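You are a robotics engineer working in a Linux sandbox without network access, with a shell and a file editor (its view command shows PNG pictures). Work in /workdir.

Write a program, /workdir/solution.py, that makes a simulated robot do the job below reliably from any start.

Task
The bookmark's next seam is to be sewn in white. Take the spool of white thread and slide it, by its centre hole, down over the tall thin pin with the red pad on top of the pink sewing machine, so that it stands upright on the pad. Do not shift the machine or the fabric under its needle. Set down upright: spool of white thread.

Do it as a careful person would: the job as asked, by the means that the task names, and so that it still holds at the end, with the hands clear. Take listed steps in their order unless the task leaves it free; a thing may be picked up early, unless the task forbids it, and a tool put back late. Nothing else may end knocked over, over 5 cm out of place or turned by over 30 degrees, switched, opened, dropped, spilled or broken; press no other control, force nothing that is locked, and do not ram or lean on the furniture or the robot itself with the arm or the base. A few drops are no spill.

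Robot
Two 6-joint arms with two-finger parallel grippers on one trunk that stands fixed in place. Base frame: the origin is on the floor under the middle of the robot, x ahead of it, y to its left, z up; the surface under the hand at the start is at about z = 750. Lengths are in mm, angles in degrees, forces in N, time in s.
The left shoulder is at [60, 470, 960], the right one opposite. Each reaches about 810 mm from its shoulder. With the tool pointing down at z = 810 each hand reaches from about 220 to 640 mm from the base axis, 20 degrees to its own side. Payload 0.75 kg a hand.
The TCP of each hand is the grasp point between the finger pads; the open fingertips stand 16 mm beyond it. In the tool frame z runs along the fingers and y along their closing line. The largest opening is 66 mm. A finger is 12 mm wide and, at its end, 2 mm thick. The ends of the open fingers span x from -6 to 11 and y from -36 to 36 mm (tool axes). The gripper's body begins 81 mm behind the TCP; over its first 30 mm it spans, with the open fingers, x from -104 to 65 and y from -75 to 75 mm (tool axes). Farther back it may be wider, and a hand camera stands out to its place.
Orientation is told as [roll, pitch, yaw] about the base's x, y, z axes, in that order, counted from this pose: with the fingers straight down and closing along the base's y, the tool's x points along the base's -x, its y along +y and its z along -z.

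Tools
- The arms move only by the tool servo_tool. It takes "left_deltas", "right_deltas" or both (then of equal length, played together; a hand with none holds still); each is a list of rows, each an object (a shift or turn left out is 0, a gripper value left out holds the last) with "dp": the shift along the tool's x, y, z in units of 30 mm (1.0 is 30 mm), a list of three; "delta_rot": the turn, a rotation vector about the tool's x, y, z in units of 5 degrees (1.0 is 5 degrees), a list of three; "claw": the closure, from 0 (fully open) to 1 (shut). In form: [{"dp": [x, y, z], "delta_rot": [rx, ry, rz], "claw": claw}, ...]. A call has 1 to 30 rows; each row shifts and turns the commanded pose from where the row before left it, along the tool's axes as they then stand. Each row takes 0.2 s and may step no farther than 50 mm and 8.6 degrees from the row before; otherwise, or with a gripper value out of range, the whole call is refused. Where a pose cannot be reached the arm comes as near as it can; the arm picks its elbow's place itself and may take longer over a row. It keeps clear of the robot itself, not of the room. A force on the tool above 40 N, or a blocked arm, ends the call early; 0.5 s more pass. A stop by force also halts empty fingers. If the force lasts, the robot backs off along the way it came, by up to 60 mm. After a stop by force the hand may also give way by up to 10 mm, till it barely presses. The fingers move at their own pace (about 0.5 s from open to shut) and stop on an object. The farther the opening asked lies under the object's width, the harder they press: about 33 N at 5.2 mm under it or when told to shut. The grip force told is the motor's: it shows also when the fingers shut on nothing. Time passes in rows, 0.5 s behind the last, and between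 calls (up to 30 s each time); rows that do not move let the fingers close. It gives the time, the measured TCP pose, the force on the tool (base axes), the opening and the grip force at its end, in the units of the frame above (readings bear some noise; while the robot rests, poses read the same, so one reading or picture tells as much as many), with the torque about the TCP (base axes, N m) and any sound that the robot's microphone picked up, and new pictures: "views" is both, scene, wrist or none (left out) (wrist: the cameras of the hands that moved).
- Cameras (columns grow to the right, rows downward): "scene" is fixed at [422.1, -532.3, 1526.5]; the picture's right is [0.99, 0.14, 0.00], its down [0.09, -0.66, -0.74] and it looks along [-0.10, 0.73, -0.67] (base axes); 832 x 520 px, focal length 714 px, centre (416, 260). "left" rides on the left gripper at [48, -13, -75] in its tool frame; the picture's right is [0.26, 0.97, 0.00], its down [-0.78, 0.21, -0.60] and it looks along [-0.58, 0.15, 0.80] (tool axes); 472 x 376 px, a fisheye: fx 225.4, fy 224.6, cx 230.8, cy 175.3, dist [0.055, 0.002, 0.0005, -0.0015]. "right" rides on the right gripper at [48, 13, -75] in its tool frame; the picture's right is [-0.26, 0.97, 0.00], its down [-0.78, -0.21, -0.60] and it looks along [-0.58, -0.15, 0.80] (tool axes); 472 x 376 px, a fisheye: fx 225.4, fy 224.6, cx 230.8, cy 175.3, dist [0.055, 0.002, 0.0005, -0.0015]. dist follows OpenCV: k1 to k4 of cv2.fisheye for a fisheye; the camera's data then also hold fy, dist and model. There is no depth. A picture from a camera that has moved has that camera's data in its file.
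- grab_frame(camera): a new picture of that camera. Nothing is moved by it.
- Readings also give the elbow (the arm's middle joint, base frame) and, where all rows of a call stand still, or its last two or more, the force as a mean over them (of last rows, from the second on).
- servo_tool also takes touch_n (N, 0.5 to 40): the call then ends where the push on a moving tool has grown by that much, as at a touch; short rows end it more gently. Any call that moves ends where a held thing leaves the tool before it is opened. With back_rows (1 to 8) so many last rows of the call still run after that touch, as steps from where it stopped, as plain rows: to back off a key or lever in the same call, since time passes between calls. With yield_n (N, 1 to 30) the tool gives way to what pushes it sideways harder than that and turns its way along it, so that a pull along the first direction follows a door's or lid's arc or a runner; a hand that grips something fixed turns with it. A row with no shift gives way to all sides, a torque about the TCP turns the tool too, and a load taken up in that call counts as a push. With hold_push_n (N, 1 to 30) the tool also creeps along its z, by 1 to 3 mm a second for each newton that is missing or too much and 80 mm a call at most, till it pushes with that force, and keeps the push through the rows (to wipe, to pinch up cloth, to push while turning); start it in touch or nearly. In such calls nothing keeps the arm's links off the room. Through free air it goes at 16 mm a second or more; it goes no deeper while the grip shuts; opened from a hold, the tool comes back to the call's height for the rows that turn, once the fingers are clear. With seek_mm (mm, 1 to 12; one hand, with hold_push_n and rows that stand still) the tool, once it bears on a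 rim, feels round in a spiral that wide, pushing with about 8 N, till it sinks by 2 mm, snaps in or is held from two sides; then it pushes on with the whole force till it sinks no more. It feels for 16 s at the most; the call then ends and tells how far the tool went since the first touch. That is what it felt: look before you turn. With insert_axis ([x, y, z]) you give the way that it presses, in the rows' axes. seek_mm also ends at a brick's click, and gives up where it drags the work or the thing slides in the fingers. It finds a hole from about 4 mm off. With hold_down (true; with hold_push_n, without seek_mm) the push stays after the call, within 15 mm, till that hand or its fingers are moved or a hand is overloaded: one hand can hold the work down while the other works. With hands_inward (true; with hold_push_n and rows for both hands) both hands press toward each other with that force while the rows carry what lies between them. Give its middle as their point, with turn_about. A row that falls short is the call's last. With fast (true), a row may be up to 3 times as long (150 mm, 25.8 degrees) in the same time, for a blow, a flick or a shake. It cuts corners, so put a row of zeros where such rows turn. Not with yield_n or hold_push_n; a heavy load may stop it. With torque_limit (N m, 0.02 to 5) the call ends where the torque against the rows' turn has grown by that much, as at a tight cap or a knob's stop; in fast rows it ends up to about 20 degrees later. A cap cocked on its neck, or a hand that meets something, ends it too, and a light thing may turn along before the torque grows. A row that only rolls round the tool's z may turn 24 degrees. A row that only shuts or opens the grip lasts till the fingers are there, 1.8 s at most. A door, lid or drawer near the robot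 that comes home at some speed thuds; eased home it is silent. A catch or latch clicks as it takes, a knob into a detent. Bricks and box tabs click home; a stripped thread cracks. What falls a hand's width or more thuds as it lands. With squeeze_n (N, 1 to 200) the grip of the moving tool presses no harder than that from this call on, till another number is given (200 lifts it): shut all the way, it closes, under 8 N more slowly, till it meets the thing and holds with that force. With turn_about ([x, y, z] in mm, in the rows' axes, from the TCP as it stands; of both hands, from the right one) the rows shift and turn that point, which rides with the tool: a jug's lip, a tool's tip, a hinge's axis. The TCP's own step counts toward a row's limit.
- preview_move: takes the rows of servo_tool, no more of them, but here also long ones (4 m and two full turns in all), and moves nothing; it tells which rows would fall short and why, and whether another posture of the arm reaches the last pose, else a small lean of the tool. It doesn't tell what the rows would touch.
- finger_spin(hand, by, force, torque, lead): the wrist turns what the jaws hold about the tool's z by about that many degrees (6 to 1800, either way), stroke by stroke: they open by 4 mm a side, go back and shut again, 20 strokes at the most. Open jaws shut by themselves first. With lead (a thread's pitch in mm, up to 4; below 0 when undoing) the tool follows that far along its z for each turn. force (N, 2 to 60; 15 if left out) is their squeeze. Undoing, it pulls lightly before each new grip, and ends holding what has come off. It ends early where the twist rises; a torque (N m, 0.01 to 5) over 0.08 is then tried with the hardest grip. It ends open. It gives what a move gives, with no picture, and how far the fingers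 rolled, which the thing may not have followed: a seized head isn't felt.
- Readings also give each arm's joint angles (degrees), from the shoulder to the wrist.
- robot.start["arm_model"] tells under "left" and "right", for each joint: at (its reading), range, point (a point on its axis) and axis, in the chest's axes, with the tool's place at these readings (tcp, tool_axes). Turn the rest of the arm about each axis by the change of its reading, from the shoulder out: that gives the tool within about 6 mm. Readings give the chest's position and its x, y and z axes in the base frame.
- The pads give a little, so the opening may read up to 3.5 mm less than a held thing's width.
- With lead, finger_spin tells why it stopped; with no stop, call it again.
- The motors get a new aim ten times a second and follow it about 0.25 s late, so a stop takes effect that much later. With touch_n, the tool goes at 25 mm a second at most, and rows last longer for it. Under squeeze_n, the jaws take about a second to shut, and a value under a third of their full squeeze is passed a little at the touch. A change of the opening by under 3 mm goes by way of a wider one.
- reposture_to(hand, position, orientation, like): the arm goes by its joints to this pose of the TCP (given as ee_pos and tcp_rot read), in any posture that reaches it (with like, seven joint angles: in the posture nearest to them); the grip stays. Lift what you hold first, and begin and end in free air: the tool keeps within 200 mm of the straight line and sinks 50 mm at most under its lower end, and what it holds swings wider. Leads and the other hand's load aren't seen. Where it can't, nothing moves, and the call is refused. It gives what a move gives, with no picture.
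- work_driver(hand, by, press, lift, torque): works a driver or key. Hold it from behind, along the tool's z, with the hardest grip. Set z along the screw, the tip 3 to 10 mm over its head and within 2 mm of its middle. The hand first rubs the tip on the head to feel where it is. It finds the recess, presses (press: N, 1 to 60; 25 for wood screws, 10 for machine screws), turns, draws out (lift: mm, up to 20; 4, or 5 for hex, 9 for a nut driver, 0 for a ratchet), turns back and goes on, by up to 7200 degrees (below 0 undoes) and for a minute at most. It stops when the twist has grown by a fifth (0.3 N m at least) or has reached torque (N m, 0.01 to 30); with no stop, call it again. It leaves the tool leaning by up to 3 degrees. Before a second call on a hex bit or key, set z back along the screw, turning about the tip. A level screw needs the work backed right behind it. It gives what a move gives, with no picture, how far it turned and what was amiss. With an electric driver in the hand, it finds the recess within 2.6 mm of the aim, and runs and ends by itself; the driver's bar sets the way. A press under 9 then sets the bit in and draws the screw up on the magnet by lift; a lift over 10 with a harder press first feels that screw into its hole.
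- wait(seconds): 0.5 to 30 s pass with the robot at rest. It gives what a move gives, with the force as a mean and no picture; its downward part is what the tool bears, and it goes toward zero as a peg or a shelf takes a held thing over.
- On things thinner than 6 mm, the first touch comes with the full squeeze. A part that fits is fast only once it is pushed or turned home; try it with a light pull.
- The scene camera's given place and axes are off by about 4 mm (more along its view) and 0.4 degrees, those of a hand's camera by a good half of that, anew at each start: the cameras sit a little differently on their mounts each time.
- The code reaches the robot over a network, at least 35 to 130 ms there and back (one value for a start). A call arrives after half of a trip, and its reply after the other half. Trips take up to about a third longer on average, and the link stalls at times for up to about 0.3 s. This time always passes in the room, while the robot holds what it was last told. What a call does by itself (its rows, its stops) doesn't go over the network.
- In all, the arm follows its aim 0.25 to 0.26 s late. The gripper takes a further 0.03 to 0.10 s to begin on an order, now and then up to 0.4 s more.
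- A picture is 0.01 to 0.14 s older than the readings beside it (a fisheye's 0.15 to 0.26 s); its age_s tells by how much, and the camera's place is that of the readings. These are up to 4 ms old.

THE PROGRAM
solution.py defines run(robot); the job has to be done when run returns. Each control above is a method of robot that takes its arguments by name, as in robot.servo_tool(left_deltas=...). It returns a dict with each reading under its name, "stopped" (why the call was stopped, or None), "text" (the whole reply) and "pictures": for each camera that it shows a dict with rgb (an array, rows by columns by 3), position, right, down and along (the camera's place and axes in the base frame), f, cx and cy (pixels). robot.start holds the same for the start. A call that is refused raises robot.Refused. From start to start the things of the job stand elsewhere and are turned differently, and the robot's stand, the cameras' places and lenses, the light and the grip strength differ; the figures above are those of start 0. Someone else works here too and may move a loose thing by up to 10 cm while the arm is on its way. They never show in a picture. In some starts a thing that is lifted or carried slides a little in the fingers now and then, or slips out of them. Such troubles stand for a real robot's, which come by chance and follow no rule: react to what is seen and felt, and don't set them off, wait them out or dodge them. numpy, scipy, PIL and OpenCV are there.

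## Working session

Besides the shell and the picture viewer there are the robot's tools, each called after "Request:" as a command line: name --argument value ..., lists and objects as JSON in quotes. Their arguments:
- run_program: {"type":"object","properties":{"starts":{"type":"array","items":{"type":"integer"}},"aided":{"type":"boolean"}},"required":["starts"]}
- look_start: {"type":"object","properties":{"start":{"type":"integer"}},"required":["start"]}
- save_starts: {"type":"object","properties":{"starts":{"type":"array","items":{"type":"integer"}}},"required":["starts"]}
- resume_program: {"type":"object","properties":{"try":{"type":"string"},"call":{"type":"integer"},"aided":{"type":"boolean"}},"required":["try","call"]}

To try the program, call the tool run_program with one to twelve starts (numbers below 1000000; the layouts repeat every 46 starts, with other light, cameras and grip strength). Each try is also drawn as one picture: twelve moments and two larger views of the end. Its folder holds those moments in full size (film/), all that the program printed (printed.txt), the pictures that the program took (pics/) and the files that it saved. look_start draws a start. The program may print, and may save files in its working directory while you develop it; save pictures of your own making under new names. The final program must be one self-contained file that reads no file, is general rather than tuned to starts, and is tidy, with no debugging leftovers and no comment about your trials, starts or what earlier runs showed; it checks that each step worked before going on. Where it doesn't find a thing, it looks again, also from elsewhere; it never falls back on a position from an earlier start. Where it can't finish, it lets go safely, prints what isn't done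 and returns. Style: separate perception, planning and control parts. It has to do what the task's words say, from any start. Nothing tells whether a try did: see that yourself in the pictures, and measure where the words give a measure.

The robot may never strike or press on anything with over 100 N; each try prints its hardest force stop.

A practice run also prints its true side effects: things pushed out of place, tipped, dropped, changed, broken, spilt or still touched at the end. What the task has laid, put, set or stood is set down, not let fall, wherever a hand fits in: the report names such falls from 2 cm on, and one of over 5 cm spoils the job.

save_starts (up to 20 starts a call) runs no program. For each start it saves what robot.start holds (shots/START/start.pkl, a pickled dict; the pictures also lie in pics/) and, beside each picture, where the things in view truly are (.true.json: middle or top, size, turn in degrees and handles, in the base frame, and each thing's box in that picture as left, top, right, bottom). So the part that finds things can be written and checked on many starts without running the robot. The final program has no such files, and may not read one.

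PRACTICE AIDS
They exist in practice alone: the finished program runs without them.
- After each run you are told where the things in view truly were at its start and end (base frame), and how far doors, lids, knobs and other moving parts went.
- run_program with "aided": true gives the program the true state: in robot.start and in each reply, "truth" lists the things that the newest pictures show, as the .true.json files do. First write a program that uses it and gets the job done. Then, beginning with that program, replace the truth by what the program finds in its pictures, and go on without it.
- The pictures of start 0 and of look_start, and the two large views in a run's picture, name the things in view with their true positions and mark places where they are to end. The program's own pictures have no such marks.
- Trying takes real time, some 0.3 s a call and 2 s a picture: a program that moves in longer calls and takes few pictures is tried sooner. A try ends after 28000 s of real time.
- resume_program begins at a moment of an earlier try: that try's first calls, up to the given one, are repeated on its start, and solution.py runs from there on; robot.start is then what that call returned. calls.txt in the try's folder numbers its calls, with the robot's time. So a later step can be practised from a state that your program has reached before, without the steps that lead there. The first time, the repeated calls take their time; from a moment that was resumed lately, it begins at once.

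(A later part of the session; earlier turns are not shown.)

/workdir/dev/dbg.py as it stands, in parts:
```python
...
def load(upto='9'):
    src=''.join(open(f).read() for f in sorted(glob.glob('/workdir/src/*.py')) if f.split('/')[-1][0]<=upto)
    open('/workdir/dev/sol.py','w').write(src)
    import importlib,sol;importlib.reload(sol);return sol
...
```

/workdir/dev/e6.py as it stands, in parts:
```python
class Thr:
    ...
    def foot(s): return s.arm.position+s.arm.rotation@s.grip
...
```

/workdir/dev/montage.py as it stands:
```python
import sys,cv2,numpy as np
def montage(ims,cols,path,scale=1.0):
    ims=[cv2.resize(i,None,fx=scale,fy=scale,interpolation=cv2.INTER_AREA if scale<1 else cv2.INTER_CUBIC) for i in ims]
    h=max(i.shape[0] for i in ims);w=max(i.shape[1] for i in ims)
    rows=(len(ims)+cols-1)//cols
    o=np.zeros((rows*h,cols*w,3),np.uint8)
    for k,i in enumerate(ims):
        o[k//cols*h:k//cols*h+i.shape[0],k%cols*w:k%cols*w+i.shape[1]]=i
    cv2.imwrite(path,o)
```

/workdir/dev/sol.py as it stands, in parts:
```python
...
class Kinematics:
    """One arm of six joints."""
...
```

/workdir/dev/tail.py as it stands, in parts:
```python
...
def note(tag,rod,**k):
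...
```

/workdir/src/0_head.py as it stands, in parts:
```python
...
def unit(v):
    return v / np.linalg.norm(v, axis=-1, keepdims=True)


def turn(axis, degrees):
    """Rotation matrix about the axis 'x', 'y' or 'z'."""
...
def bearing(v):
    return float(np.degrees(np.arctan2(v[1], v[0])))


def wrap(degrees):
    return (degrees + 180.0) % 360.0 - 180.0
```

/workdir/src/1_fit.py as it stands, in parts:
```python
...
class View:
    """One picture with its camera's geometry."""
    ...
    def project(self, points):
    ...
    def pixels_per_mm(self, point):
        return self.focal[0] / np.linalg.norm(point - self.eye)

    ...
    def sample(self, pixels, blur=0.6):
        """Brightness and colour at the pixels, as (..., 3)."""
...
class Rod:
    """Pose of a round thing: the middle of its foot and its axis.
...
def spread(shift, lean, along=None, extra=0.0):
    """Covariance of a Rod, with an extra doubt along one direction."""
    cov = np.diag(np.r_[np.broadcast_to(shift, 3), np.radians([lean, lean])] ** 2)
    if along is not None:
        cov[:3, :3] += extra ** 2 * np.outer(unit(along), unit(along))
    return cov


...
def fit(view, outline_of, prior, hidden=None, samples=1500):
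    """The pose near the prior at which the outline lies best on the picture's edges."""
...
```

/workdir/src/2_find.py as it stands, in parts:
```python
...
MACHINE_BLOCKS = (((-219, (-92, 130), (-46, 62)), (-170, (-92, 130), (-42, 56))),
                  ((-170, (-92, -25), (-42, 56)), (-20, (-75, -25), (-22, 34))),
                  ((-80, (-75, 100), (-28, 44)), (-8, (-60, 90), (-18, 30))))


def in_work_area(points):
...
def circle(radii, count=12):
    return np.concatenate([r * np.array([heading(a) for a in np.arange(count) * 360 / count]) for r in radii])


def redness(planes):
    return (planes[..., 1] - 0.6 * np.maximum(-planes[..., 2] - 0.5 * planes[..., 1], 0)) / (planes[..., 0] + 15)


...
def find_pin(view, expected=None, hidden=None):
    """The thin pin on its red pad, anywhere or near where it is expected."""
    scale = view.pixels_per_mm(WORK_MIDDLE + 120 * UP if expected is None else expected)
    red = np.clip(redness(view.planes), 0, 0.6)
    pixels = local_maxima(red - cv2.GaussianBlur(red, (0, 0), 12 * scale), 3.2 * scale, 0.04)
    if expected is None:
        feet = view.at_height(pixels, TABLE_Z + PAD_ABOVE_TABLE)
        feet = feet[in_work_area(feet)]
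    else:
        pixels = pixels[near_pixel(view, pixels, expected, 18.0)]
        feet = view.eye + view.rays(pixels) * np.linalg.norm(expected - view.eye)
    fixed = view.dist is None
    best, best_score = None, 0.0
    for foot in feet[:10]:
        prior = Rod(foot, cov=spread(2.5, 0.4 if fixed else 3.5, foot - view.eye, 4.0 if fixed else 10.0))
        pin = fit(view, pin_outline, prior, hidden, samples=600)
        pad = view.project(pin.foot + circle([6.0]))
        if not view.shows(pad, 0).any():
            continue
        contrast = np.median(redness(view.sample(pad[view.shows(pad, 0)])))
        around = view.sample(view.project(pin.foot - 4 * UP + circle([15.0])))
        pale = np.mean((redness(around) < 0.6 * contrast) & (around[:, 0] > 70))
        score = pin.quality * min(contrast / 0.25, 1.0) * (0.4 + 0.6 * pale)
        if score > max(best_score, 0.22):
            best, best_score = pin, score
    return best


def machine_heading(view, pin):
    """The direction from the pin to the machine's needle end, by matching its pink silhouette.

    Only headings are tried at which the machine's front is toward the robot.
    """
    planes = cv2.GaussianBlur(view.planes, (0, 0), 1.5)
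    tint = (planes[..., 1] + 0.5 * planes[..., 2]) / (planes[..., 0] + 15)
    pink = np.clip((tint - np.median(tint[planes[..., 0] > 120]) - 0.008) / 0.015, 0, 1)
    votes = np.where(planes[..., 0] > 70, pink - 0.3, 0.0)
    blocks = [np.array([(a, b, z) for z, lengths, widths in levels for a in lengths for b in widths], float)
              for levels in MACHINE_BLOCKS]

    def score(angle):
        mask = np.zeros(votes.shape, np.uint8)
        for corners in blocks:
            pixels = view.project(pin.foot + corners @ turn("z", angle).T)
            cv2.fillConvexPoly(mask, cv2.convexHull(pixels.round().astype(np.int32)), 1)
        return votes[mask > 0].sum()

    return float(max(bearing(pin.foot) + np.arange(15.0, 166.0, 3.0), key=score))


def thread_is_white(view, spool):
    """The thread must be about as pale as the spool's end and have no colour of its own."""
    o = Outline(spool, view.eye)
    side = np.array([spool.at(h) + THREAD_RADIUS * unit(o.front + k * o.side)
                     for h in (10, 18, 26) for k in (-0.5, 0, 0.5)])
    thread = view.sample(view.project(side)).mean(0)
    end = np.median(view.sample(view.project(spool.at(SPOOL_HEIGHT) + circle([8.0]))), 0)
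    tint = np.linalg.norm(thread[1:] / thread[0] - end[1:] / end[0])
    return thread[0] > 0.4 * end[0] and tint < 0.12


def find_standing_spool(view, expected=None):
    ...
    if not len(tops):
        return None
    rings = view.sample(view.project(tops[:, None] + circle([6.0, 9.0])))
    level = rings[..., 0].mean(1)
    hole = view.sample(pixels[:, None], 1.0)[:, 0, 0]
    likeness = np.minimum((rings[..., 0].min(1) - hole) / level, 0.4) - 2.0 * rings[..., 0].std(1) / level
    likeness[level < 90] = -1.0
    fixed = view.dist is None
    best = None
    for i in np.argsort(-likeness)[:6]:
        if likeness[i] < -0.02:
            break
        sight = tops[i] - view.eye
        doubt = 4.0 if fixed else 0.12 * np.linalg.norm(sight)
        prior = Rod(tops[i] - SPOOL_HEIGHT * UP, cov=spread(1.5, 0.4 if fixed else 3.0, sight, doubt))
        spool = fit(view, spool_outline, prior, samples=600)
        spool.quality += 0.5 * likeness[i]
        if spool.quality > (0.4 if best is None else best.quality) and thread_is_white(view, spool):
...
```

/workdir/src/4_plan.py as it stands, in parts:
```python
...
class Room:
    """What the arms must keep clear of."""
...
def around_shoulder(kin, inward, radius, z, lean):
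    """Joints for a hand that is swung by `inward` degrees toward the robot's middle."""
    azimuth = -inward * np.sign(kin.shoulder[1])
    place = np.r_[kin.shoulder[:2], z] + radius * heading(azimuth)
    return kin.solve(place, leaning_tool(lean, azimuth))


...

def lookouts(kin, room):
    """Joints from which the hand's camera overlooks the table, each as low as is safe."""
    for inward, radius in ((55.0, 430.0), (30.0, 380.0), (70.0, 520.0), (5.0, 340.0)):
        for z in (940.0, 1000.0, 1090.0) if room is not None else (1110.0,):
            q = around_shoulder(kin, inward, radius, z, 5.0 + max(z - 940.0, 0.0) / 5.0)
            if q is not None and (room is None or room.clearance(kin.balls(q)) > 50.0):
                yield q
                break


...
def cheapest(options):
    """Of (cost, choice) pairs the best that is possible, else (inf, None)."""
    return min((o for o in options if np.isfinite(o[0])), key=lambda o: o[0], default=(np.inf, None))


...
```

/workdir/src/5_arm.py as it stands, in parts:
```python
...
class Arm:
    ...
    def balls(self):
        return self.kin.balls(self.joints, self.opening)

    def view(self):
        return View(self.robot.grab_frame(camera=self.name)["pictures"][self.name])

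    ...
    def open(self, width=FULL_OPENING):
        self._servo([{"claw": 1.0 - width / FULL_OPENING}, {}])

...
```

View /workdir/runs/010_start5/film.png

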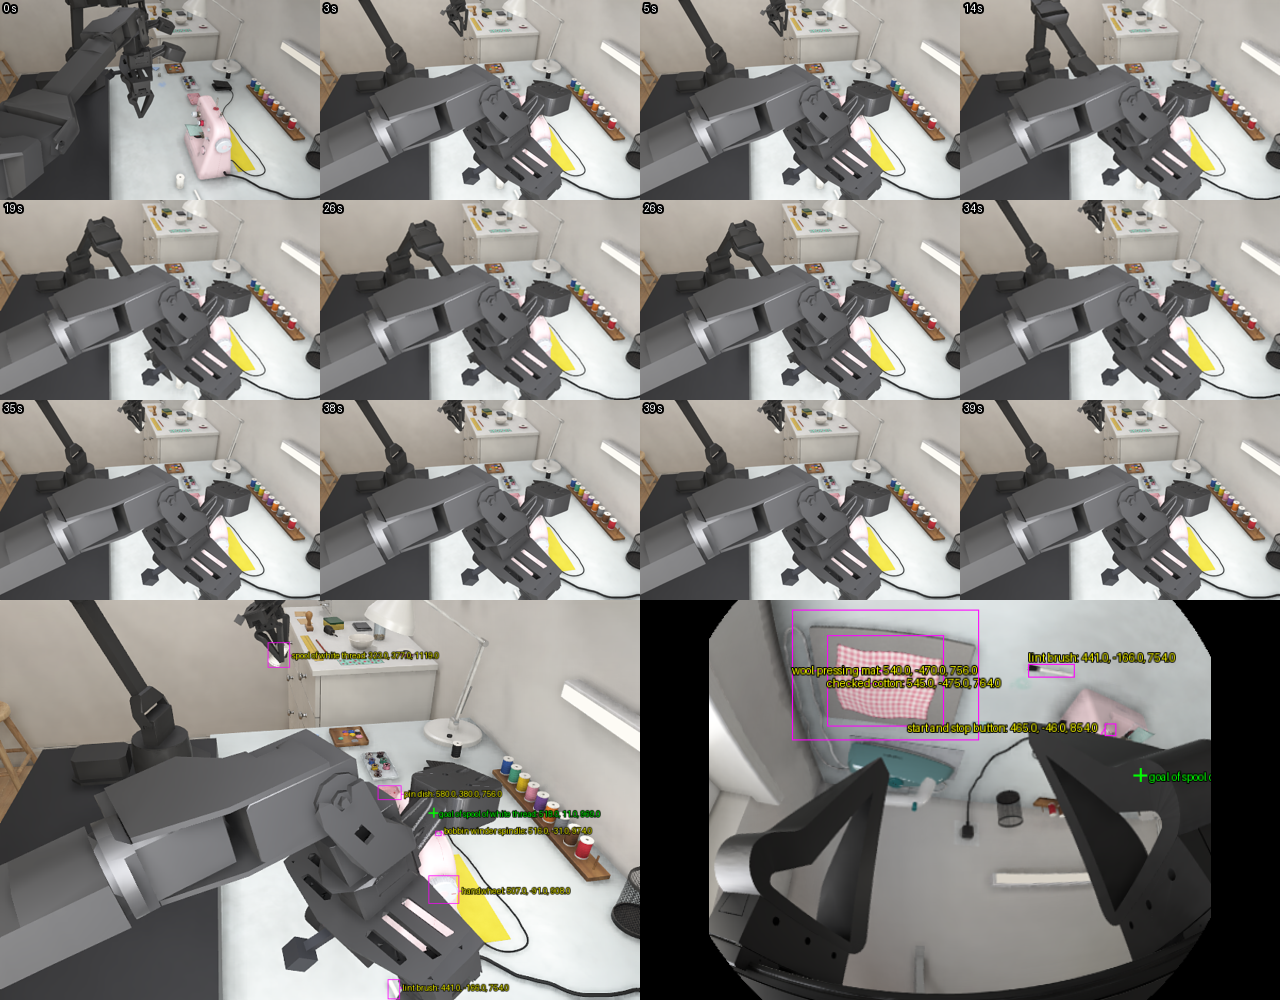

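```bash
cd /workdir && cat > dev/p1.py <<'EOF'
from dbg import *
from multiprocessing import Pool
S=load('4')
def one(s):
    st=pickle.load(open(f'/workdir/shots/{s}/start.pkl','rb'))
    T={t['name']:t for t in json.load(open(f'/workdir/shots/{s}/pics/000_scene.true.json'))['things']}
    v=S.View(st['pictures']['scene'])
    p=S.find_pin(v)
    tp=T.get('spool pin',{}).get('top');sp=T.get('spool of white thread',{}).get('centre')
    return s,v.eye.round(),v.axes[2].round(2),round(v.focal[0]),tp,sp,None if p is None else (p.foot.round(),round(p.quality,2))
with Pool(8) as P:
    for r in P.map(one,range(46)): print(*r)
EOF
cd dev && python p1.py; nproc
```

```text
0 [ 422. -532. 1526.] [-0.1   0.73 -0.67] 714 [522.0, 10.0, 969.0] [372.0, -13.0, 771.0] (array([525.,   7., 966.]), np.float64(0.68))
1 [ 760.  -43. 1647.] [-0.57  0.01 -0.82] 714 [522.0, 60.0, 969.0] [264.0, -126.0, 771.0] (array([517.,  68., 964.]), np.float64(0.68))
2 [ 740. -427. 1447.] [-0.52  0.61 -0.6 ] 714 [522.0, 60.0, 969.0] [375.0, -41.0, 771.0] (array([515.,  59., 966.]), np.float64(0.74))
3 [ 350. -629. 1471.] [ 0.04  0.81 -0.59] 654 [572.0, 60.0, 969.0] [438.0, -116.0, 771.0] (array([567.,  59., 969.]), np.float64(0.65))
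4 [ 639.  391. 1509.] [-0.42 -0.59 -0.69] 714 [472.0, 10.0, 969.0] [332.0, -18.0, 771.0] (array([474.,  10., 964.]), np.float64(0.68))
5 [ 235. -606. 1437.] [ 0.14  0.82 -0.56] 667 [522.0, 10.0, 969.0] [392.0, -92.0, 771.0] (array([514.,   3., 967.]), np.float64(0.65))
6 [ 770. -424. 1362.] [-0.62  0.62 -0.48] 714 [472.0, 60.0, 969.0] [335.0, -17.0, 771.0] (array([475.,  64., 970.]), np.float64(0.69))
7 [ 640. -440. 1591.] [-0.33  0.54 -0.78] 646 [522.0, 10.0, 969.0] [394.0, -201.0, 771.0] (array([520.,  13., 969.]), np.float64(0.76))
8 [ 679.  347. 1535.] [-0.51 -0.47 -0.72] 714 [472.0, 60.0, 969.0] [288.0, -108.0, 771.0] (array([472.,  58., 963.]), np.float64(0.7))
9 [ 690. -545. 1439.] [-0.46  0.7  -0.55] 714 [522.0, 60.0, 969.0] [317.0, -69.0, 771.0] (array([522.,  58., 967.]), np.float64(0.74))
10 [ 570.  578. 1427.] [-0.2  -0.83 -0.52] 714 [572.0, 60.0, 969.0] [384.0, -145.0, 771.0] (array([576.,  53., 965.]), np.float64(0.53))
11 [ 687. -526. 1484.] [-0.48  0.66 -0.58] 714 [522.0, 60.0, 969.0] [225.0, -91.0, 771.0] (array([525.,  60., 968.]), np.float64(0.68))
12 [ 745.  244. 1572.] [-0.56 -0.35 -0.75] 714 [522.0, 10.0, 969.0] [300.0, -171.0, 771.0] (array([520.,   3., 965.]), np.float64(0.69))
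13 [ 752. -412. 1464.] [-0.52  0.6  -0.61] 714 [522.0, 110.0, 969.0] [383.0, -39.0, 771.0] (array([522., 105., 970.]), np.float64(0.67))
14 [ 853. -460. 1387.] [-0.61  0.61 -0.5 ] 714 [572.0, 10.0, 969.0] [399.0, -30.0, 771.0] (array([570.,  16., 966.]), np.float64(0.67))
15 [ 604. -502. 1545.] [-0.35  0.62 -0.7 ] 714 [522.0, 10.0, 969.0] [323.0, -141.0, 771.0] (array([521.,   2., 964.]), np.float64(0.59))
16 [ 505. -492. 1472.] [-0.22  0.77 -0.6 ] 714 [522.0, 110.0, 969.0] [369.0, 52.0, 771.0] (array([521., 109., 969.]), np.float64(0.78))
17 [ 758. -279. 1562.] [-0.55  0.42 -0.72] 714 [522.0, 60.0, 969.0] [367.0, -30.0, 771.0] (array([521.,  61., 964.]), np.float64(0.66))
18 [ 748. -485. 1420.] [-0.53  0.65 -0.54] 714 [522.0, 60.0, 969.0] [327.0, -68.0, 771.0] (array([517.,  63., 970.]), np.float64(0.76))
19 [ 657.  250. 1653.] [-0.44 -0.32 -0.84] 714 [522.0, 60.0, 969.0] [271.0, -38.0, 771.0] (array([522.,  58., 965.]), np.float64(0.66))
20 [ 663.  350. 1619.] [-0.37 -0.46 -0.81] 714 [572.0, 60.0, 969.0] [421.0, -78.0, 771.0] (array([571.,  52., 964.]), np.float64(0.68))
21 [ 613.  362. 1596.] [-0.35 -0.51 -0.79] 714 [522.0, 60.0, 969.0] [354.0, -151.0, 771.0] (array([521.,  56., 966.]), np.float64(0.75))
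22 [ 599. -532. 1545.] [-0.35  0.63 -0.69] 714 [522.0, 60.0, 969.0] [287.0, -147.0, 771.0] (array([530.,  56., 969.]), np.float64(0.74))
23 [ 597.  493. 1533.] [-0.39 -0.63 -0.67] 714 [472.0, 60.0, 969.0] [301.0, 21.0, 771.0] (array([472.,  61., 966.]), np.float64(0.73))
24 [ 791.  833. 1612.] [-0.42 -0.73 -0.54] 714 [522.0, 60.0, 969.0] [315.0, -10.0, 771.0] (array([515.,  50., 969.]), np.float64(0.71))
25 [ 622. -311. 1596.] [-0.34  0.5  -0.8 ] 714 [522.0, 60.0, 969.0] [386.0, -15.0, 771.0] (array([522.,  64., 968.]), np.float64(0.69))
26 [ 686. -517. 1414.] [-0.46  0.73 -0.51] 714 [522.0, 60.0, 969.0] [311.0, 36.0, 771.0] (array([519.,  57., 967.]), np.float64(0.61))
27 [-287.  599. 1824.] [ 0.49 -0.56 -0.67] 714 [522.0, 60.0, 969.0] [236.0, -52.0, 771.0] (array([520.,  58., 970.]), np.float64(0.73))
28 [ 679. -393. 1572.] [-0.43  0.51 -0.74] 714 [522.0, 10.0, 969.0] [373.0, -100.0, 771.0] (array([520.,  11., 968.]), np.float64(0.64))
29 [ 503.  535. 1477.] [-0.29 -0.74 -0.6 ] 714 [472.0, 10.0, 969.0] [273.0, -32.0, 771.0] (array([478.,  15., 969.]), np.float64(0.69))
30 [  -3.  397. 1597.] [ 0.46 -0.56 -0.69] 714 [522.0, 110.0, 969.0] [346.0, -106.0, 771.0] (array([517., 111., 968.]), np.float64(0.71))
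31 [ 676. -508. 1391.] [-0.46  0.73 -0.5 ] 714 [522.0, 60.0, 969.0] [321.0, -6.0, 771.0] (array([516.,  64., 971.]), np.float64(0.67))
32 [ 657. -493. 1574.] [-0.38  0.6  -0.7 ] 714 [572.0, 10.0, 969.0] [299.0, -120.0, 771.0] (array([576.,  12., 969.]), np.float64(0.7))
33 [ 561. -636. 1475.] [-0.24  0.8  -0.55] 714 [622.0, 60.0, 969.0] [305.0, -41.0, 771.0] (array([615.,  62., 966.]), np.float64(0.58))
34 [ 725. -322. 1562.] [-0.52  0.49 -0.7 ] 714 [522.0, 60.0, 969.0] [280.0, -24.0, 771.0] (array([517.,  64., 966.]), np.float64(0.66))
35 [ 756.   58. 1633.] [-0.58 -0.12 -0.81] 668 [522.0, 10.0, 969.0] [203.0, -70.0, 771.0] (array([518.,   6., 962.]), np.float64(0.66))
36 [ 904. -183. 1728.] [-0.64  0.14 -0.76] 611 [447.0, -291.0, 969.0] [233.0, -106.0, 771.0] (array([ 446., -295.,  967.]), np.float64(0.63))
37 [ 823.   27. 1628.] [-0.6  -0.03 -0.8 ] 665 [572.0, 60.0, 969.0] [246.0, 0.0, 771.0] (array([572.,  61., 965.]), np.float64(0.62))
38 [ 644.  335. 1606.] [-0.49 -0.39 -0.78] 714 [472.0, 110.0, 969.0] [235.0, -106.0, 771.0] (array([473., 112., 967.]), np.float64(0.68))
39 [ 822. -460. 1542.] [-0.55  0.51 -0.66] 714 [572.0, 10.0, 969.0] [379.0, -168.0, 771.0] (array([579.,  16., 969.]), np.float64(0.75))
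40 [ 555.  522. 1563.] [-0.26 -0.64 -0.72] 714 [522.0, 110.0, 969.0] [341.0, -30.0, 771.0] (array([524., 114., 968.]), np.float64(0.69))
41 [ 728. -371. 1487.] [-0.55  0.56 -0.62] 714 [522.0, 60.0, 969.0] [249.0, 23.0, 771.0] (array([519.,  59., 967.]), np.float64(0.69))
42 [1054.  399. 1466.] [-0.82 -0.37 -0.43] 645 [482.0, -327.0, 969.0] [276.0, -158.0, 771.0] (array([ 490., -320.,  969.]), np.float64(0.69))
43 [ 306. -624. 1436.] [-0.05  0.84 -0.54] 703 [472.0, 60.0, 969.0] [306.0, -51.0, 771.0] (array([473.,  72., 971.]), np.float64(0.7))
44 [ 754. -284. 1578.] [-0.53  0.4  -0.75] 714 [522.0, 60.0, 969.0] [386.0, -107.0, 771.0] (array([526.,  63., 968.]), np.float64(0.74))
45 [ 613. -446. 1439.] [-0.39  0.71 -0.58] 714 [472.0, 60.0, 969.0] [331.0, 40.0, 771.0] (array([472.,  58., 967.]), np.float64(0.71))
2
```

```bash
cd /workdir && python - <<'EOF'
p='src/2_find.py';s=open(p).read()
s=s.replace('''        if score > max(best_score, 0.22):
            best, best_score = pin, score
''','''        if score > best_score:
            best, best_score = pin, score
            pin.score = score  #DBG
''').replace('''    best, best_score = None, 0.0
    for foot in feet[:10]:''','''    best, best_score = None, 0.22
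    for foot in feet[:10]:''')
s=s.replace('''    return float(max(bearing(pin.foot) + np.arange(15.0, 166.0, 3.0), key=score))
''','''    return float(max(bearing(pin.foot) + np.arange(15.0, 166.0, 3.0), key=score))
''')
open(p,'w').write(s)
EOF
cat > dev/p2.py <<'EOF'
from dbg import *
from multiprocessing import Pool
S=load('4')
import inspect
src=inspect.getsource(S.machine_heading).replace("return votes[mask > 0].sum()","return votes[mask > 0].sum(), pink[(mask > 0)&(planes[...,0]>70)].mean() if mask.any() else 0, (planes[...,0]>70)[mask>0].mean()").replace("return float(max(bearing(pin.foot) + np.arange(15.0, 166.0, 3.0), key=score))","return max(map(score,bearing(pin.foot) + np.arange(15.0, 166.0, 3.0)))")
exec(src.replace('machine_heading','mh'),S.__dict__)
exec(inspect.getsource(S.find_pin).replace('None, 0.22','None, 0.05'),S.__dict__)
def one(s):
    st=pickle.load(open(f'/workdir/shots/{s}/start.pkl','rb'))
    pic=dict(st['pictures']['scene']);v=S.View(pic)
    p=S.find_pin(v);a=(p.quality,p.score,*S.mh(v,p)[1:])
    on=S.fit(v,S.spool_outline,S.Rod(p.foot,cov=S.spread(1.5,2.0,p.foot-v.eye,2.0))).quality
    im=np.array(pic['rgb']).copy();cv2.circle(im,tuple(v.project(p.foot).astype(int).tolist()),22,(50,50,50),-1);pic['rgb']=im
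    v=S.View(pic);p=S.find_pin(v)
    return s,np.array(a),round(on,2),None if p is None else np.array((p.quality,p.score,*S.mh(v,p)[1:],*p.foot))
with Pool(2) as P:
    for r in P.map(one,range(60)): print(*r)
EOF
cd dev && time python p2.py 2>&1 | grep -v Warn
```

```text
0 [0.68 0.68 0.78 1.  ] 0.15 [  0.49   0.44   0.53   0.89 562.23 228.31 966.79]
1 [0.68 0.68 0.89 0.99] 0.44 [  0.26   0.22   0.73   0.93 490.02  52.49 965.  ]
2 [0.74 0.74 0.87 1.  ] 0.19 [  0.37   0.24   0.13   1.   642.27 262.16 966.39]
3 [0.65 0.65 0.86 0.99] 0.12 [  0.31   0.29   0.49   0.99 504.02  -5.94 965.98]
4 [0.68 0.68 0.82 1.  ] 0.23 [  0.2    0.2    0.48   0.96 443.43  32.91 968.93]
5 [0.65 0.65 0.86 0.99] 0.16 [  0.26   0.19   0.38   0.98 486.71 164.09 965.82]
6 [0.69 0.69 0.74 1.  ] 0.22 [  0.27   0.24   0.09   0.99 635.33 239.29 966.29]
7 [0.76 0.76 0.91 1.  ] 0.19 [  0.41   0.33   0.22   1.   618.17 284.47 967.43]
8 [0.7  0.7  0.93 1.  ] 0.2 [  0.25   0.24   0.59   0.95 442.41  71.72 967.55]
9 [0.74 0.74 0.82 0.99] 0.24 [  0.32   0.2    0.12   1.   635.36 212.72 970.59]
10 [0.53 0.53 0.85 1.  ] 0.32 [  0.22   0.22   0.47   0.96 533.21  99.52 973.39]
11 [0.68 0.68 0.77 1.  ] 0.22 [  0.31   0.22   0.13   1.   638.4  251.1  965.17]
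12 [0.69 0.69 0.94 1.  ] 0.27 [  0.25   0.22   0.62   0.95 489.86  11.58 967.95]
13 [0.67 0.67 0.8  1.  ] 0.22 [  0.42   0.29   0.11   0.99 655.34 308.5  966.64]
14 [0.67 0.67 0.79 1.  ] 0.2 [  0.36   0.31   0.21   0.99 702.93 320.1  969.05]
15 [0.59 0.59 0.87 0.99] 0.25 [  0.42   0.34   0.19   1.   604.28 228.21 969.32]
16 [0.78 0.78 0.93 0.99] 0.24 [  0.34   0.32   0.52   0.97 477.35  51.78 966.45]
17 [0.66 0.66 0.86 1.  ] 0.2 [  0.5    0.4    0.16   1.   649.6  343.58 968.35]
18 [0.76 0.76 0.64 1.  ] 0.24 [  0.36   0.24   0.11   1.   641.69 157.34 975.47]
19 [0.66 0.66 0.93 1.  ] 0.36 [  0.27   0.24   0.57   0.94 487.44  61.29 965.57]
20 [0.68 0.68 0.92 1.  ] 0.2 [  0.31   0.31   0.5    0.95 531.16  62.79 967.24]
21 [0.75 0.75 0.95 0.99] 0.28 [  0.31   0.31   0.5    0.94 482.19  68.43 968.74]
22 [0.74 0.74 0.92 0.99] 0.16 [  0.28   0.27   0.49   0.99 490.55   4.1  967.58]
23 [0.73 0.73 0.88 1.  ] 0.38 [  0.26   0.26   0.5    0.95 435.9   85.47 967.91]
24 [0.71 0.71 0.75 1.  ] 0.33 [  0.2    0.18   0.44   0.98 485.42  90.09 969.6 ]
25 [0.69 0.69 0.93 1.  ] 0.27 [  0.42   0.37   0.22   0.99 616.   356.19 967.75]
26 [0.61 0.61 0.19 1.  ] 0.11 [  0.29   0.2    0.11   1.   630.38 215.27 970.04]
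27 [0.73 0.73 0.47 0.87] 0.2 [  0.39   0.33   0.61   1.   683.73 231.97 963.32]
28 [0.64 0.64 0.78 1.  ] 0.23 [  0.44   0.41   0.2    1.   627.78 285.32 970.91]
29 [0.69 0.69 0.91 0.99] 0.32 [  0.34   0.34   0.48   0.96 434.86  48.53 967.92]
30 [0.71 0.71 0.76 0.79] 0.17 [  0.33   0.25   0.08   0.97 687.1  250.04 961.29]
31 [0.67 0.67 0.48 1.  ] 0.18 [  0.27   0.24   0.11   1.   626.31 222.15 966.66]
32 [0.7 0.7 0.9 1. ] 0.25 [  0.42   0.38   0.19   0.99 663.62 264.07 970.03]
33 [0.58 0.58 0.87 1.  ] 0.21 [  0.4    0.38   0.46   0.98 569.41  -5.99 965.56]
34 [0.66 0.66 0.88 1.  ] 0.22 [  0.37   0.31   0.18   0.99 637.16 341.86 969.56]
35 [0.66 0.66 0.91 1.  ] 0.36 [   0.28    0.18    0.66    1.    551.37 -370.32  963.47]
36 [0.63 0.63 0.75 1.  ] 0.29 [   0.29    0.23    0.52    0.93  432.92 -262.22  967.46]
37 [0.62 0.62 0.91 0.99] 0.37 [  0.26   0.21   0.76   0.93 546.05  51.32 968.73]
38 [0.68 0.68 0.97 1.  ] 0.22 [  0.32   0.32   0.57   0.93 438.46 118.59 969.22]
39 [0.75 0.75 0.88 1.  ] 0.25 [  0.46   0.39   0.38   0.99 663.39 422.05 965.69]
40 [0.69 0.69 0.97 0.99] 0.22 [  0.33   0.33   0.49   0.94 480.66 134.77 969.13]
41 [0.69 0.69 0.81 1.  ] 0.31 [  0.32   0.25   0.15   1.   646.23 290.73 971.29]
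42 [0.69 0.69 0.68 1.  ] 0.37 [   0.35    0.31    0.38    0.99  501.26 -238.29  970.55]
43 [0.7  0.7  0.93 1.  ] 0.25 [  0.4    0.38   0.5    0.99 413.9    1.24 968.42]
44 [0.74 0.74 0.88 0.99] 0.24 [  0.2    0.2    0.66   0.95 497.73  30.35 968.18]
45 [0.71 0.71 0.83 1.  ] 0.15 [  0.37   0.24   0.13   1.   578.19 251.56 966.23]
46 [0.58 0.58 0.9  1.  ] 0.18 [  0.27   0.27   0.51   0.95 491.95  19.4  967.26]
47 [0.58 0.58 0.85 1.  ] 0.35 [  0.26   0.26   0.54   0.94 473.65  62.66 965.98]
48 [0.69 0.69 0.89 1.  ] 0.22 [  0.19   0.19   0.68   0.95 486.84  36.25 967.59]
49 [0.72 0.72 0.87 0.99] 0.25 [  0.36   0.29   0.21   0.99 669.22 165.59 966.96]
50 [0.57 0.57 0.89 1.  ] 0.35 [  0.26   0.21   0.76   0.95 442.22   4.71 967.59]
51 [0.58 0.52 0.74 0.68] 0.2 [  0.25   0.24   0.47   0.95 426.88 -51.47 965.62]
52 [0.69 0.69 0.76 1.  ] 0.25 [  0.45   0.39   0.19   1.   565.72 300.46 969.86]
53 [0.71 0.71 0.89 1.  ] 0.24 [  0.46   0.4    0.35   1.   636.39 308.7  968.09]
54 [0.67 0.67 0.87 1.  ] 0.2 [  0.26   0.26   0.54   0.95 437.63   8.33 968.8 ]
55 [0.67 0.67 0.87 0.99] 0.39 [  0.35   0.31   0.5    0.98 491.8  -11.41 969.7 ]
56 [0.62 0.62 0.72 1.  ] 0.21 [  0.38   0.38   0.43   0.94 532.53  23.01 971.13]
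57 [0.69 0.69 0.89 0.98] 0.28 [   0.44    0.31    0.33    0.96  471.56 -130.13  967.13]
58 [0.7  0.7  0.89 0.99] 0.17 [  0.38   0.31   0.16   0.99 623.74 219.15 966.98]
59 [0.66 0.66 0.94 1.  ] 0.28 [  0.27   0.24   0.61   0.95 489.44 120.75 967.07]
real	1m32.930s
user	2m48.248s
sys	0m1.432s
```

```bash
cd /workdir && python - <<'EOF'
p='src/2_find.py';s=open(p).read()
s=s.replace('''    best, best_score = None, 0.22
    for foot in feet[:10]:''','''    best = None
    for foot in feet[:10]:''')
s=s.replace('''        score = pin.quality * min(contrast / 0.25, 1.0) * (0.4 + 0.6 * pale)
        if score > best_score:
            best, best_score = pin, score
            pin.score = score  #DBG
''','''        pin.quality *= min(contrast / 0.25, 1.0) * (0.4 + 0.6 * pale)
        if pin.quality > (0.22 if best is None else best.quality):
            best = pin
''')
s=s.replace("    return thread[0] > 0.4 * end[0] and tint < 0.12","    return end[0] > 80.0 and thread[0] > 0.4 * end[0] and tint < 0.12")
open(p,'w').write(s)

p='src/4_plan.py';s=open(p).read()
s=s.replace('''def lookouts(kin, room):''','''def plan_parking(kin, room, eye):
    """Like parked, but where the arm hides least of the pin and of the table before the machine from the eye."""
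    table = np.array(list(product((-210.0, -140.0, -70.0, 0.0, 70.0), (130.0, 190.0, 250.0, 310.0), [-200.0])))
    rays = unit(room.pad + np.r_[np.zeros((10, 3)), table] @ turn("z", room.heading).T - eye)
    options = []
    for inward, radius in product(np.arange(0.0, 56.0, 5.0), (290.0, 230.0)):
        q = around_shoulder(kin, inward, radius, kin.shoulder[2] + 160.0, 20.0)
        if q is not None:
            centres, radii = kin.balls(q)
            gap = np.linalg.norm(np.cross(rays[:, None], centres - eye), axis=-1) - radii
            hidden = np.clip(1.0 - gap.min(1) / 40.0, 0.0, 1.0).mean()
            options.append((hidden + 0.0005 * abs(inward - 20.0) - 0.0001 * radius, q))
            note("park", None, inward=inward, radius=radius, hidden=float(hidden)) if 0 else 0  #DBG
    return cheapest(options)[1]


def lookouts(kin, room):''')
s=s.replace('''            note("park", None, inward=inward, radius=radius, hidden=float(hidden)) if 0 else 0  #DBG\n''','')
open(p,'w').write(s)
EOF
cat > dev/p3.py <<'EOF'
from dbg import *
S=load('4')
for s in range(46):
    st=pickle.load(open(f'/workdir/shots/{s}/start.pkl','rb'))
    T={t['name']:t for t in json.load(open(f'/workdir/shots/{s}/pics/000_scene.true.json'))['things']}
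    pin=T['spool pin'];sp=np.array(T['spool of white thread']['centre'])
    room=S.Room(np.array(pin['top']),pin['yaw']+180);v=S.View(st['pictures']['scene']);out=[]
    for n in('left','right'):
        k=S.Kinematics(n,st);q=S.plan_parking(k,room,v.eye);c,r=k.balls(q)
        gap=(np.linalg.norm(np.cross(S.unit(np.array([room.pad,sp])-v.eye)[:,None],c-v.eye),axis=-1)-r).min(1)
        out.append((q[:3].round().tolist(),gap.round().tolist()))
    p=S.find_pin(v)
    print(s,out,round(S.wrap(S.machine_heading(v,p)-room.heading)))
EOF
cd dev && python p3.py
```

```text
0 [([-20.0, -25.0, 105.0], [388.0, 476.0]), ([55.0, -25.0, 105.0], [196.0, 121.0])] 1
1 [([-20.0, -25.0, 105.0], [361.0, 430.0]), ([20.0, -25.0, 105.0], [414.0, 257.0])] 1
2 [([-20.0, -25.0, 105.0], [328.0, 498.0]), ([20.0, -25.0, 105.0], [273.0, 213.0])] 1
3 [([-20.0, -25.0, 105.0], [384.0, 570.0]), ([45.0, -36.0, 113.0], [167.0, 130.0])] 0
4 [([-20.0, -25.0, 105.0], [202.0, 159.0]), ([20.0, -25.0, 105.0], [378.0, 440.0])] 1
5 [([-20.0, -25.0, 105.0], [390.0, 544.0]), ([55.0, -25.0, 105.0], [92.0, 92.0])] -3
6 [([-20.0, -25.0, 105.0], [288.0, 479.0]), ([20.0, -25.0, 105.0], [274.0, 237.0])] -1
7 [([-20.0, -25.0, 105.0], [387.0, 615.0]), ([20.0, -25.0, 105.0], [220.0, 126.0])] -2
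8 [([-20.0, -25.0, 105.0], [221.0, 207.0]), ([20.0, -25.0, 105.0], [429.0, 365.0])] 1
9 [([-20.0, -25.0, 105.0], [320.0, 520.0]), ([20.0, -25.0, 105.0], [222.0, 149.0])] 0
10 [([-20.0, -25.0, 105.0], [165.0, 107.0]), ([20.0, -25.0, 105.0], [438.0, 380.0])] -1
11 [([-20.0, -25.0, 105.0], [328.0, 537.0]), ([20.0, -25.0, 105.0], [224.0, 102.0])] -2
12 [([-20.0, -25.0, 105.0], [314.0, 305.0]), ([20.0, -25.0, 105.0], [413.0, 306.0])] 0
13 [([-20.0, -25.0, 105.0], [302.0, 496.0]), ([20.0, -25.0, 105.0], [293.0, 223.0])] -1
14 [([-20.0, -25.0, 105.0], [356.0, 498.0]), ([20.0, -25.0, 105.0], [337.0, 287.0])] 2
15 [([-20.0, -25.0, 105.0], [379.0, 570.0]), ([20.0, -25.0, 105.0], [183.0, 82.0])] -3
16 [([-20.0, -25.0, 105.0], [317.0, 430.0]), ([20.0, -36.0, 113.0], [185.0, 123.0])] 0
17 [([-20.0, -25.0, 105.0], [353.0, 463.0]), ([20.0, -25.0, 105.0], [331.0, 251.0])] -2
18 [([-20.0, -25.0, 105.0], [316.0, 518.0]), ([20.0, -25.0, 105.0], [265.0, 193.0])] -2
19 [([-20.0, -25.0, 105.0], [266.0, 227.0]), ([20.0, -25.0, 105.0], [459.0, 384.0])] 3
20 [([-20.0, -25.0, 105.0], [258.0, 232.0]), ([20.0, -25.0, 105.0], [478.0, 402.0])] 2
21 [([-20.0, -25.0, 105.0], [213.0, 204.0]), ([20.0, -25.0, 105.0], [454.0, 339.0])] 3
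22 [([-20.0, -25.0, 105.0], [343.0, 577.0]), ([25.0, -25.0, 105.0], [183.0, 79.0])] 0
23 [([-30.0, -25.0, 105.0], [154.0, 95.0]), ([20.0, -25.0, 105.0], [412.0, 476.0])] 1
24 [([-20.0, -25.0, 105.0], [217.0, 150.0]), ([20.0, -25.0, 105.0], [380.0, 464.0])] 0
25 [([-20.0, -25.0, 105.0], [359.0, 453.0]), ([20.0, -25.0, 105.0], [269.0, 193.0])] 1
26 [([-20.0, -25.0, 105.0], [318.0, 442.0]), ([20.0, -25.0, 105.0], [224.0, 159.0])] 18
27 [([-20.0, -25.0, 105.0], [78.0, 173.0]), ([20.0, -25.0, 105.0], [456.0, 434.0])] -63
28 [([-20.0, -25.0, 105.0], [387.0, 530.0]), ([20.0, -25.0, 105.0], [248.0, 163.0])] 1
29 [([-25.0, -36.0, 113.0], [155.0, 84.0]), ([20.0, -25.0, 105.0], [364.0, 444.0])] -1
30 [([-20.0, -25.0, 105.0], [74.0, 167.0]), ([20.0, -25.0, 105.0], [495.0, 368.0])] 0
31 [([-20.0, -25.0, 105.0], [316.0, 473.0]), ([20.0, -25.0, 105.0], [221.0, 161.0])] 4
32 [([-20.0, -25.0, 105.0], [409.0, 550.0]), ([20.0, -25.0, 105.0], [234.0, 98.0])] -2
33 [([-20.0, -25.0, 105.0], [407.0, 500.0]), ([20.0, -25.0, 105.0], [181.0, 75.0])] 0
34 [([-20.0, -25.0, 105.0], [352.0, 453.0]), ([20.0, -25.0, 105.0], [303.0, 197.0])] -2
35 [([-20.0, -25.0, 105.0], [371.0, 346.0]), ([20.0, -25.0, 105.0], [412.0, 311.0])] 1
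36 [([-20.0, -25.0, 105.0], [618.0, 470.0]), ([20.0, -25.0, 105.0], [179.0, 234.0])] 0
37 [([-20.0, -25.0, 105.0], [384.0, 344.0]), ([20.0, -25.0, 105.0], [463.0, 360.0])] 0
38 [([-20.0, -25.0, 105.0], [195.0, 192.0]), ([20.0, -25.0, 105.0], [482.0, 355.0])] 1
39 [([-20.0, -25.0, 105.0], [392.0, 596.0]), ([20.0, -25.0, 105.0], [315.0, 214.0])] -1
40 [([-20.0, -36.0, 113.0], [198.0, 137.0]), ([20.0, -25.0, 105.0], [480.0, 440.0])] 0
41 [([-20.0, -25.0, 105.0], [341.0, 431.0]), ([20.0, -25.0, 105.0], [284.0, 188.0])] -2
42 [([-20.0, -25.0, 105.0], [476.0, 363.0]), ([20.0, -25.0, 105.0], [193.0, 350.0])] 0
43 [([-20.0, -25.0, 105.0], [317.0, 508.0]), ([55.0, -25.0, 105.0], [105.0, 78.0])] 0
44 [([-20.0, -25.0, 105.0], [354.0, 522.0]), ([20.0, -25.0, 105.0], [328.0, 230.0])] -2
45 [([-20.0, -25.0, 105.0], [310.0, 434.0]), ([20.0, -25.0, 105.0], [179.0, 132.0])] 1
```

```bash
cd /workdir && cat > dev/p4.py <<'EOF'
from dbg import *
S=load('4')
ims=[]
for s in (26,27,31):
    st=pickle.load(open(f'/workdir/shots/{s}/start.pkl','rb'));v=S.View(st['pictures']['scene'])
    planes = cv2.GaussianBlur(v.planes, (0, 0), 1.5)
    tint = (planes[..., 1] + 0.5 * planes[..., 2]) / (planes[..., 0] + 15)
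    t=np.clip((tint-np.median(tint[planes[...,0]>120]))/0.08*128+128,0,255).astype(np.uint8)
    ims+=[v.rgb[:,:,::-1].astype(np.uint8),cv2.cvtColor(t,cv2.COLOR_GRAY2BGR)]
montage(ims,2,'/workdir/view/p4.png',0.8)
EOF
cd dev && python p4.py
```

```text
(no output)
```

View /workdir/view/p4.png

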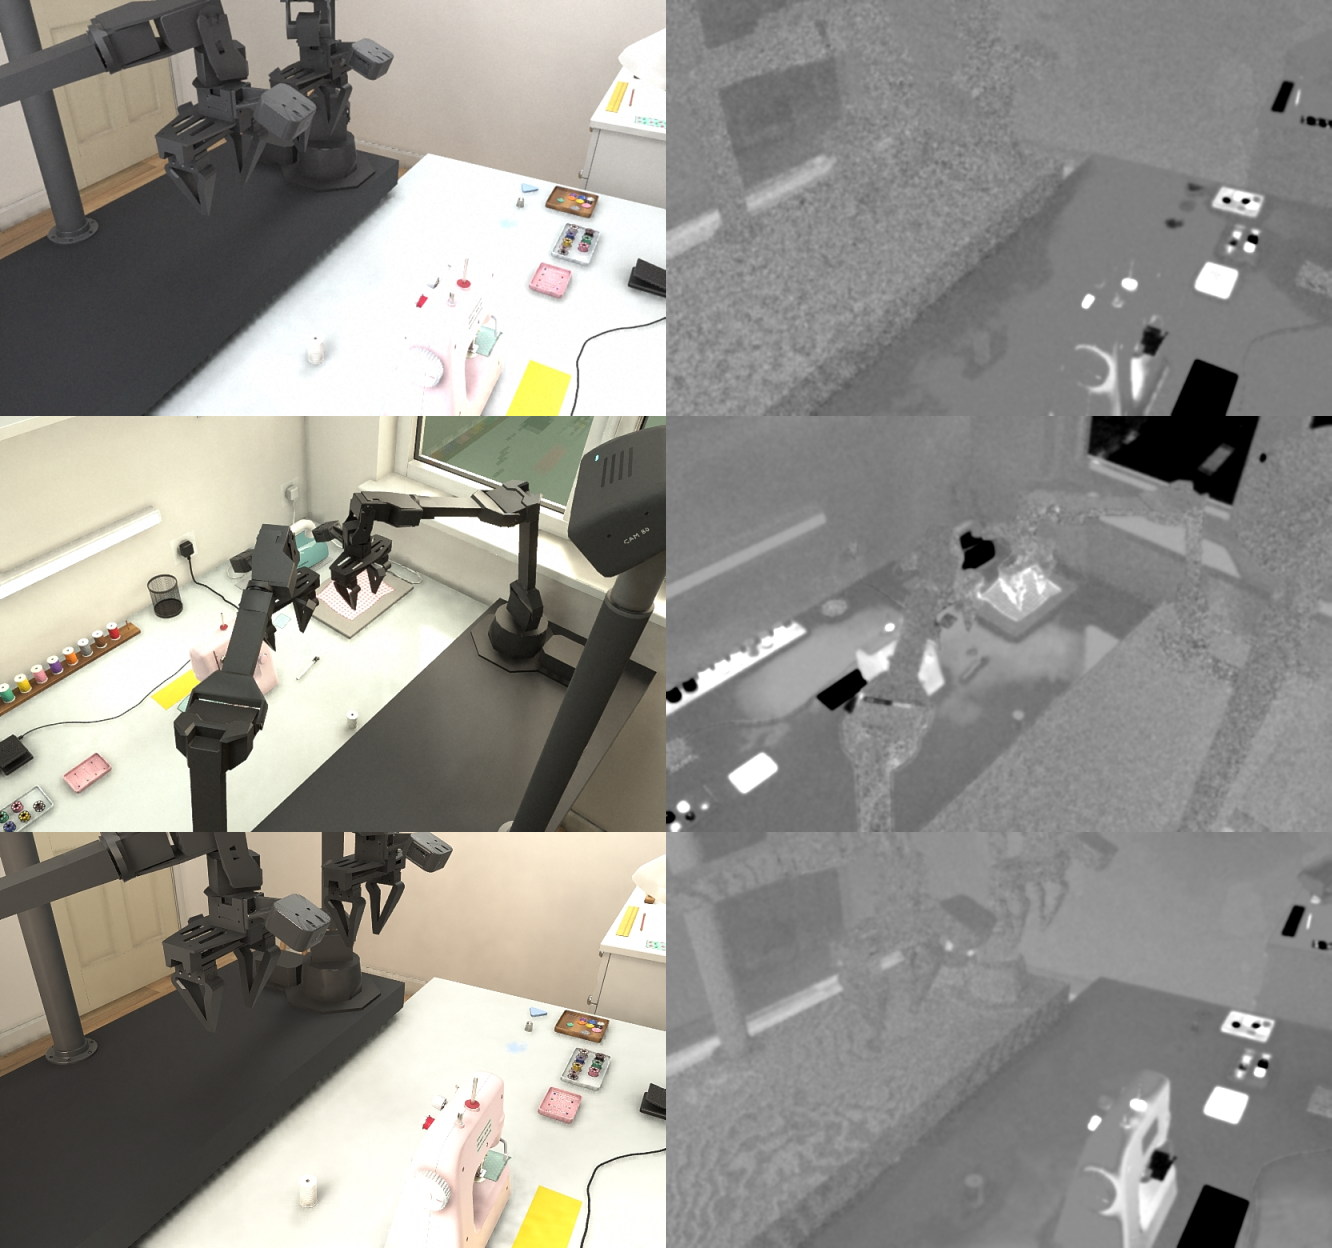

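```bash
cd /workdir && python - <<'EOF'
p='src/2_find.py';s=open(p).read()
old=s[s.index("def machine_heading("):s.index("def thread_is_white(")]
new='''def machine_heading(view, pin):
    """The direction from the pin to the machine's needle end, by its pink silhouette and its red bobbin.

    Only headings are tried at which the machine's front is toward the robot.
    """
    planes = cv2.GaussianBlur(view.planes, (0, 0), 1.5)
    telling = (planes[..., 0] > 70) & (planes[..., 0] < 248)        # neither dark nor washed out
    tint = (planes[..., 1] + 0.5 * planes[..., 2]) / (planes[..., 0] + 15)
    pink = np.clip((tint - np.median(tint[telling & (planes[..., 0] > 120)]) - 0.008) / 0.015, 0, 1)
    votes = np.where(telling, pink - 0.3, 0.0)
    blocks = [np.array([(a, b, z) for z, lengths, widths in levels for a in lengths for b in widths], float)
              for levels in MACHINE_BLOCKS]
    area = (180.0 * view.pixels_per_mm(pin.foot)) ** 2

    def score(angle):
        mask = np.zeros(votes.shape, np.uint8)
        for corners in blocks:
            pixels = view.project(pin.foot + corners @ turn("z", angle).T)
            cv2.fillConvexPoly(mask, cv2.convexHull(pixels.round().astype(np.int32)), 1)
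        bobbin = view.project(pin.foot + turn("z", angle) @ MACHINE_BOBBIN + circle([3.0], 6))
        return votes[mask > 0].sum() / area + 0.3 * np.clip(redness(view.sample(bobbin, 2.0)), 0.0, 0.5).mean()

    return float(max(bearing(pin.foot) + np.arange(15.0, 166.0, 3.0), key=score))


'''
s=s.replace(old,new)
s=s.replace('''                  ((-80, (-75, 100), (-28, 44)), (-8, (-60, 90), (-18, 30))))
''','''                  ((-80, (-75, 100), (-28, 44)), (-8, (-60, 90), (-18, 30))))
MACHINE_BOBBIN = np.array([-9.0, 47.0, -42.0])
''')
open(p,'w').write(s)
EOF
cat > dev/p3.py <<'EOF'
from dbg import *
S=load('4')
o=[]
for s in range(60):
    st=pickle.load(open(f'/workdir/shots/{s}/start.pkl','rb'))
    T={t['name']:t for t in json.load(open(f'/workdir/shots/{s}/pics/000_scene.true.json'))['things']}
    v=S.View(st['pictures']['scene']);p=S.find_pin(v)
    o.append((s,round(S.wrap(S.machine_heading(v,p)-T['spool pin']['yaw']-180))))
print(o)
EOF
cd dev && python p3.py
```

```text
[(0, 1), (1, -2), (2, -2), (3, 3), (4, 1), (5, 3), (6, -1), (7, -2), (8, 1), (9, -3), (10, -1), (11, -2), (12, 0), (13, -1), (14, -70), (15, -3), (16, 0), (17, -2), (18, -2), (19, 3), (20, 2), (21, 3), (22, 0), (23, 1), (24, 0), (25, 1), (26, -3), (27, 3), (28, 1), (29, -1), (30, -6), (31, -2), (32, -2), (33, 0), (34, 1), (35, 1), (36, 0), (37, 0), (38, 1), (39, -1), (40, 0), (41, -2), (42, 0), (43, 3), (44, -2), (45, 1), (46, 0), (47, 0), (48, -1), (49, 0), (50, -2), (51, 9), (52, 1), (53, 1), (54, 0), (55, -2), (56, 1), (57, -2), (58, -2), (59, 0)]
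```

```bash
cd /workdir && cat > dev/p4.py <<'EOF'
from dbg import *
S=load('4')
import inspect
exec(inspect.getsource(S.machine_heading).replace('def machine_heading','def mh').replace("return votes[mask > 0].sum() / area + 0.3","return votes[mask > 0].sum() / area , 0.3").replace("return float(max(bearing(pin.foot) + np.arange(15.0, 166.0, 3.0), key=score))","return votes,np.array([score(a) for a in np.arange(20,166,10)]).T"),S.__dict__)
ims=[]
for s in (14,51,30):
    st=pickle.load(open(f'/workdir/shots/{s}/start.pkl','rb'));v=S.View(st['pictures']['scene'])
    votes,sc=S.mh(v,S.find_pin(v));print(sc)
    t=np.clip(votes*180+128,0,255).astype(np.uint8)
    ims+=[v.rgb[:,:,::-1].astype(np.uint8),cv2.cvtColor(t,cv2.COLOR_GRAY2BGR)]
montage(ims,2,'/workdir/view/p4.png',0.6)
EOF
cd dev && python p4.py
```

```text
[[0.28 0.29 0.29 0.3  0.31 0.33 0.36 0.39 0.36 0.3  0.25 0.26 0.28 0.28 0.29]
 [0.12 0.07 0.03 0.02 0.02 0.02 0.02 0.02 0.02 0.02 0.02 0.02 0.02 0.03 0.03]]
[[0.27 0.26 0.26 0.28 0.29 0.32 0.35 0.36 0.34 0.32 0.31 0.3  0.28 0.26 0.24]
 [0.02 0.01 0.01 0.02 0.03 0.03 0.02 0.06 0.13 0.04 0.02 0.   0.   0.   0.  ]]
[[0.32 0.32 0.32 0.33 0.34 0.36 0.39 0.43 0.42 0.41 0.4  0.37 0.31 0.28 0.28]
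 [0.02 0.02 0.02 0.02 0.03 0.04 0.12 0.09 0.08 0.03 0.03 0.03 0.03 0.03 0.02]]
```

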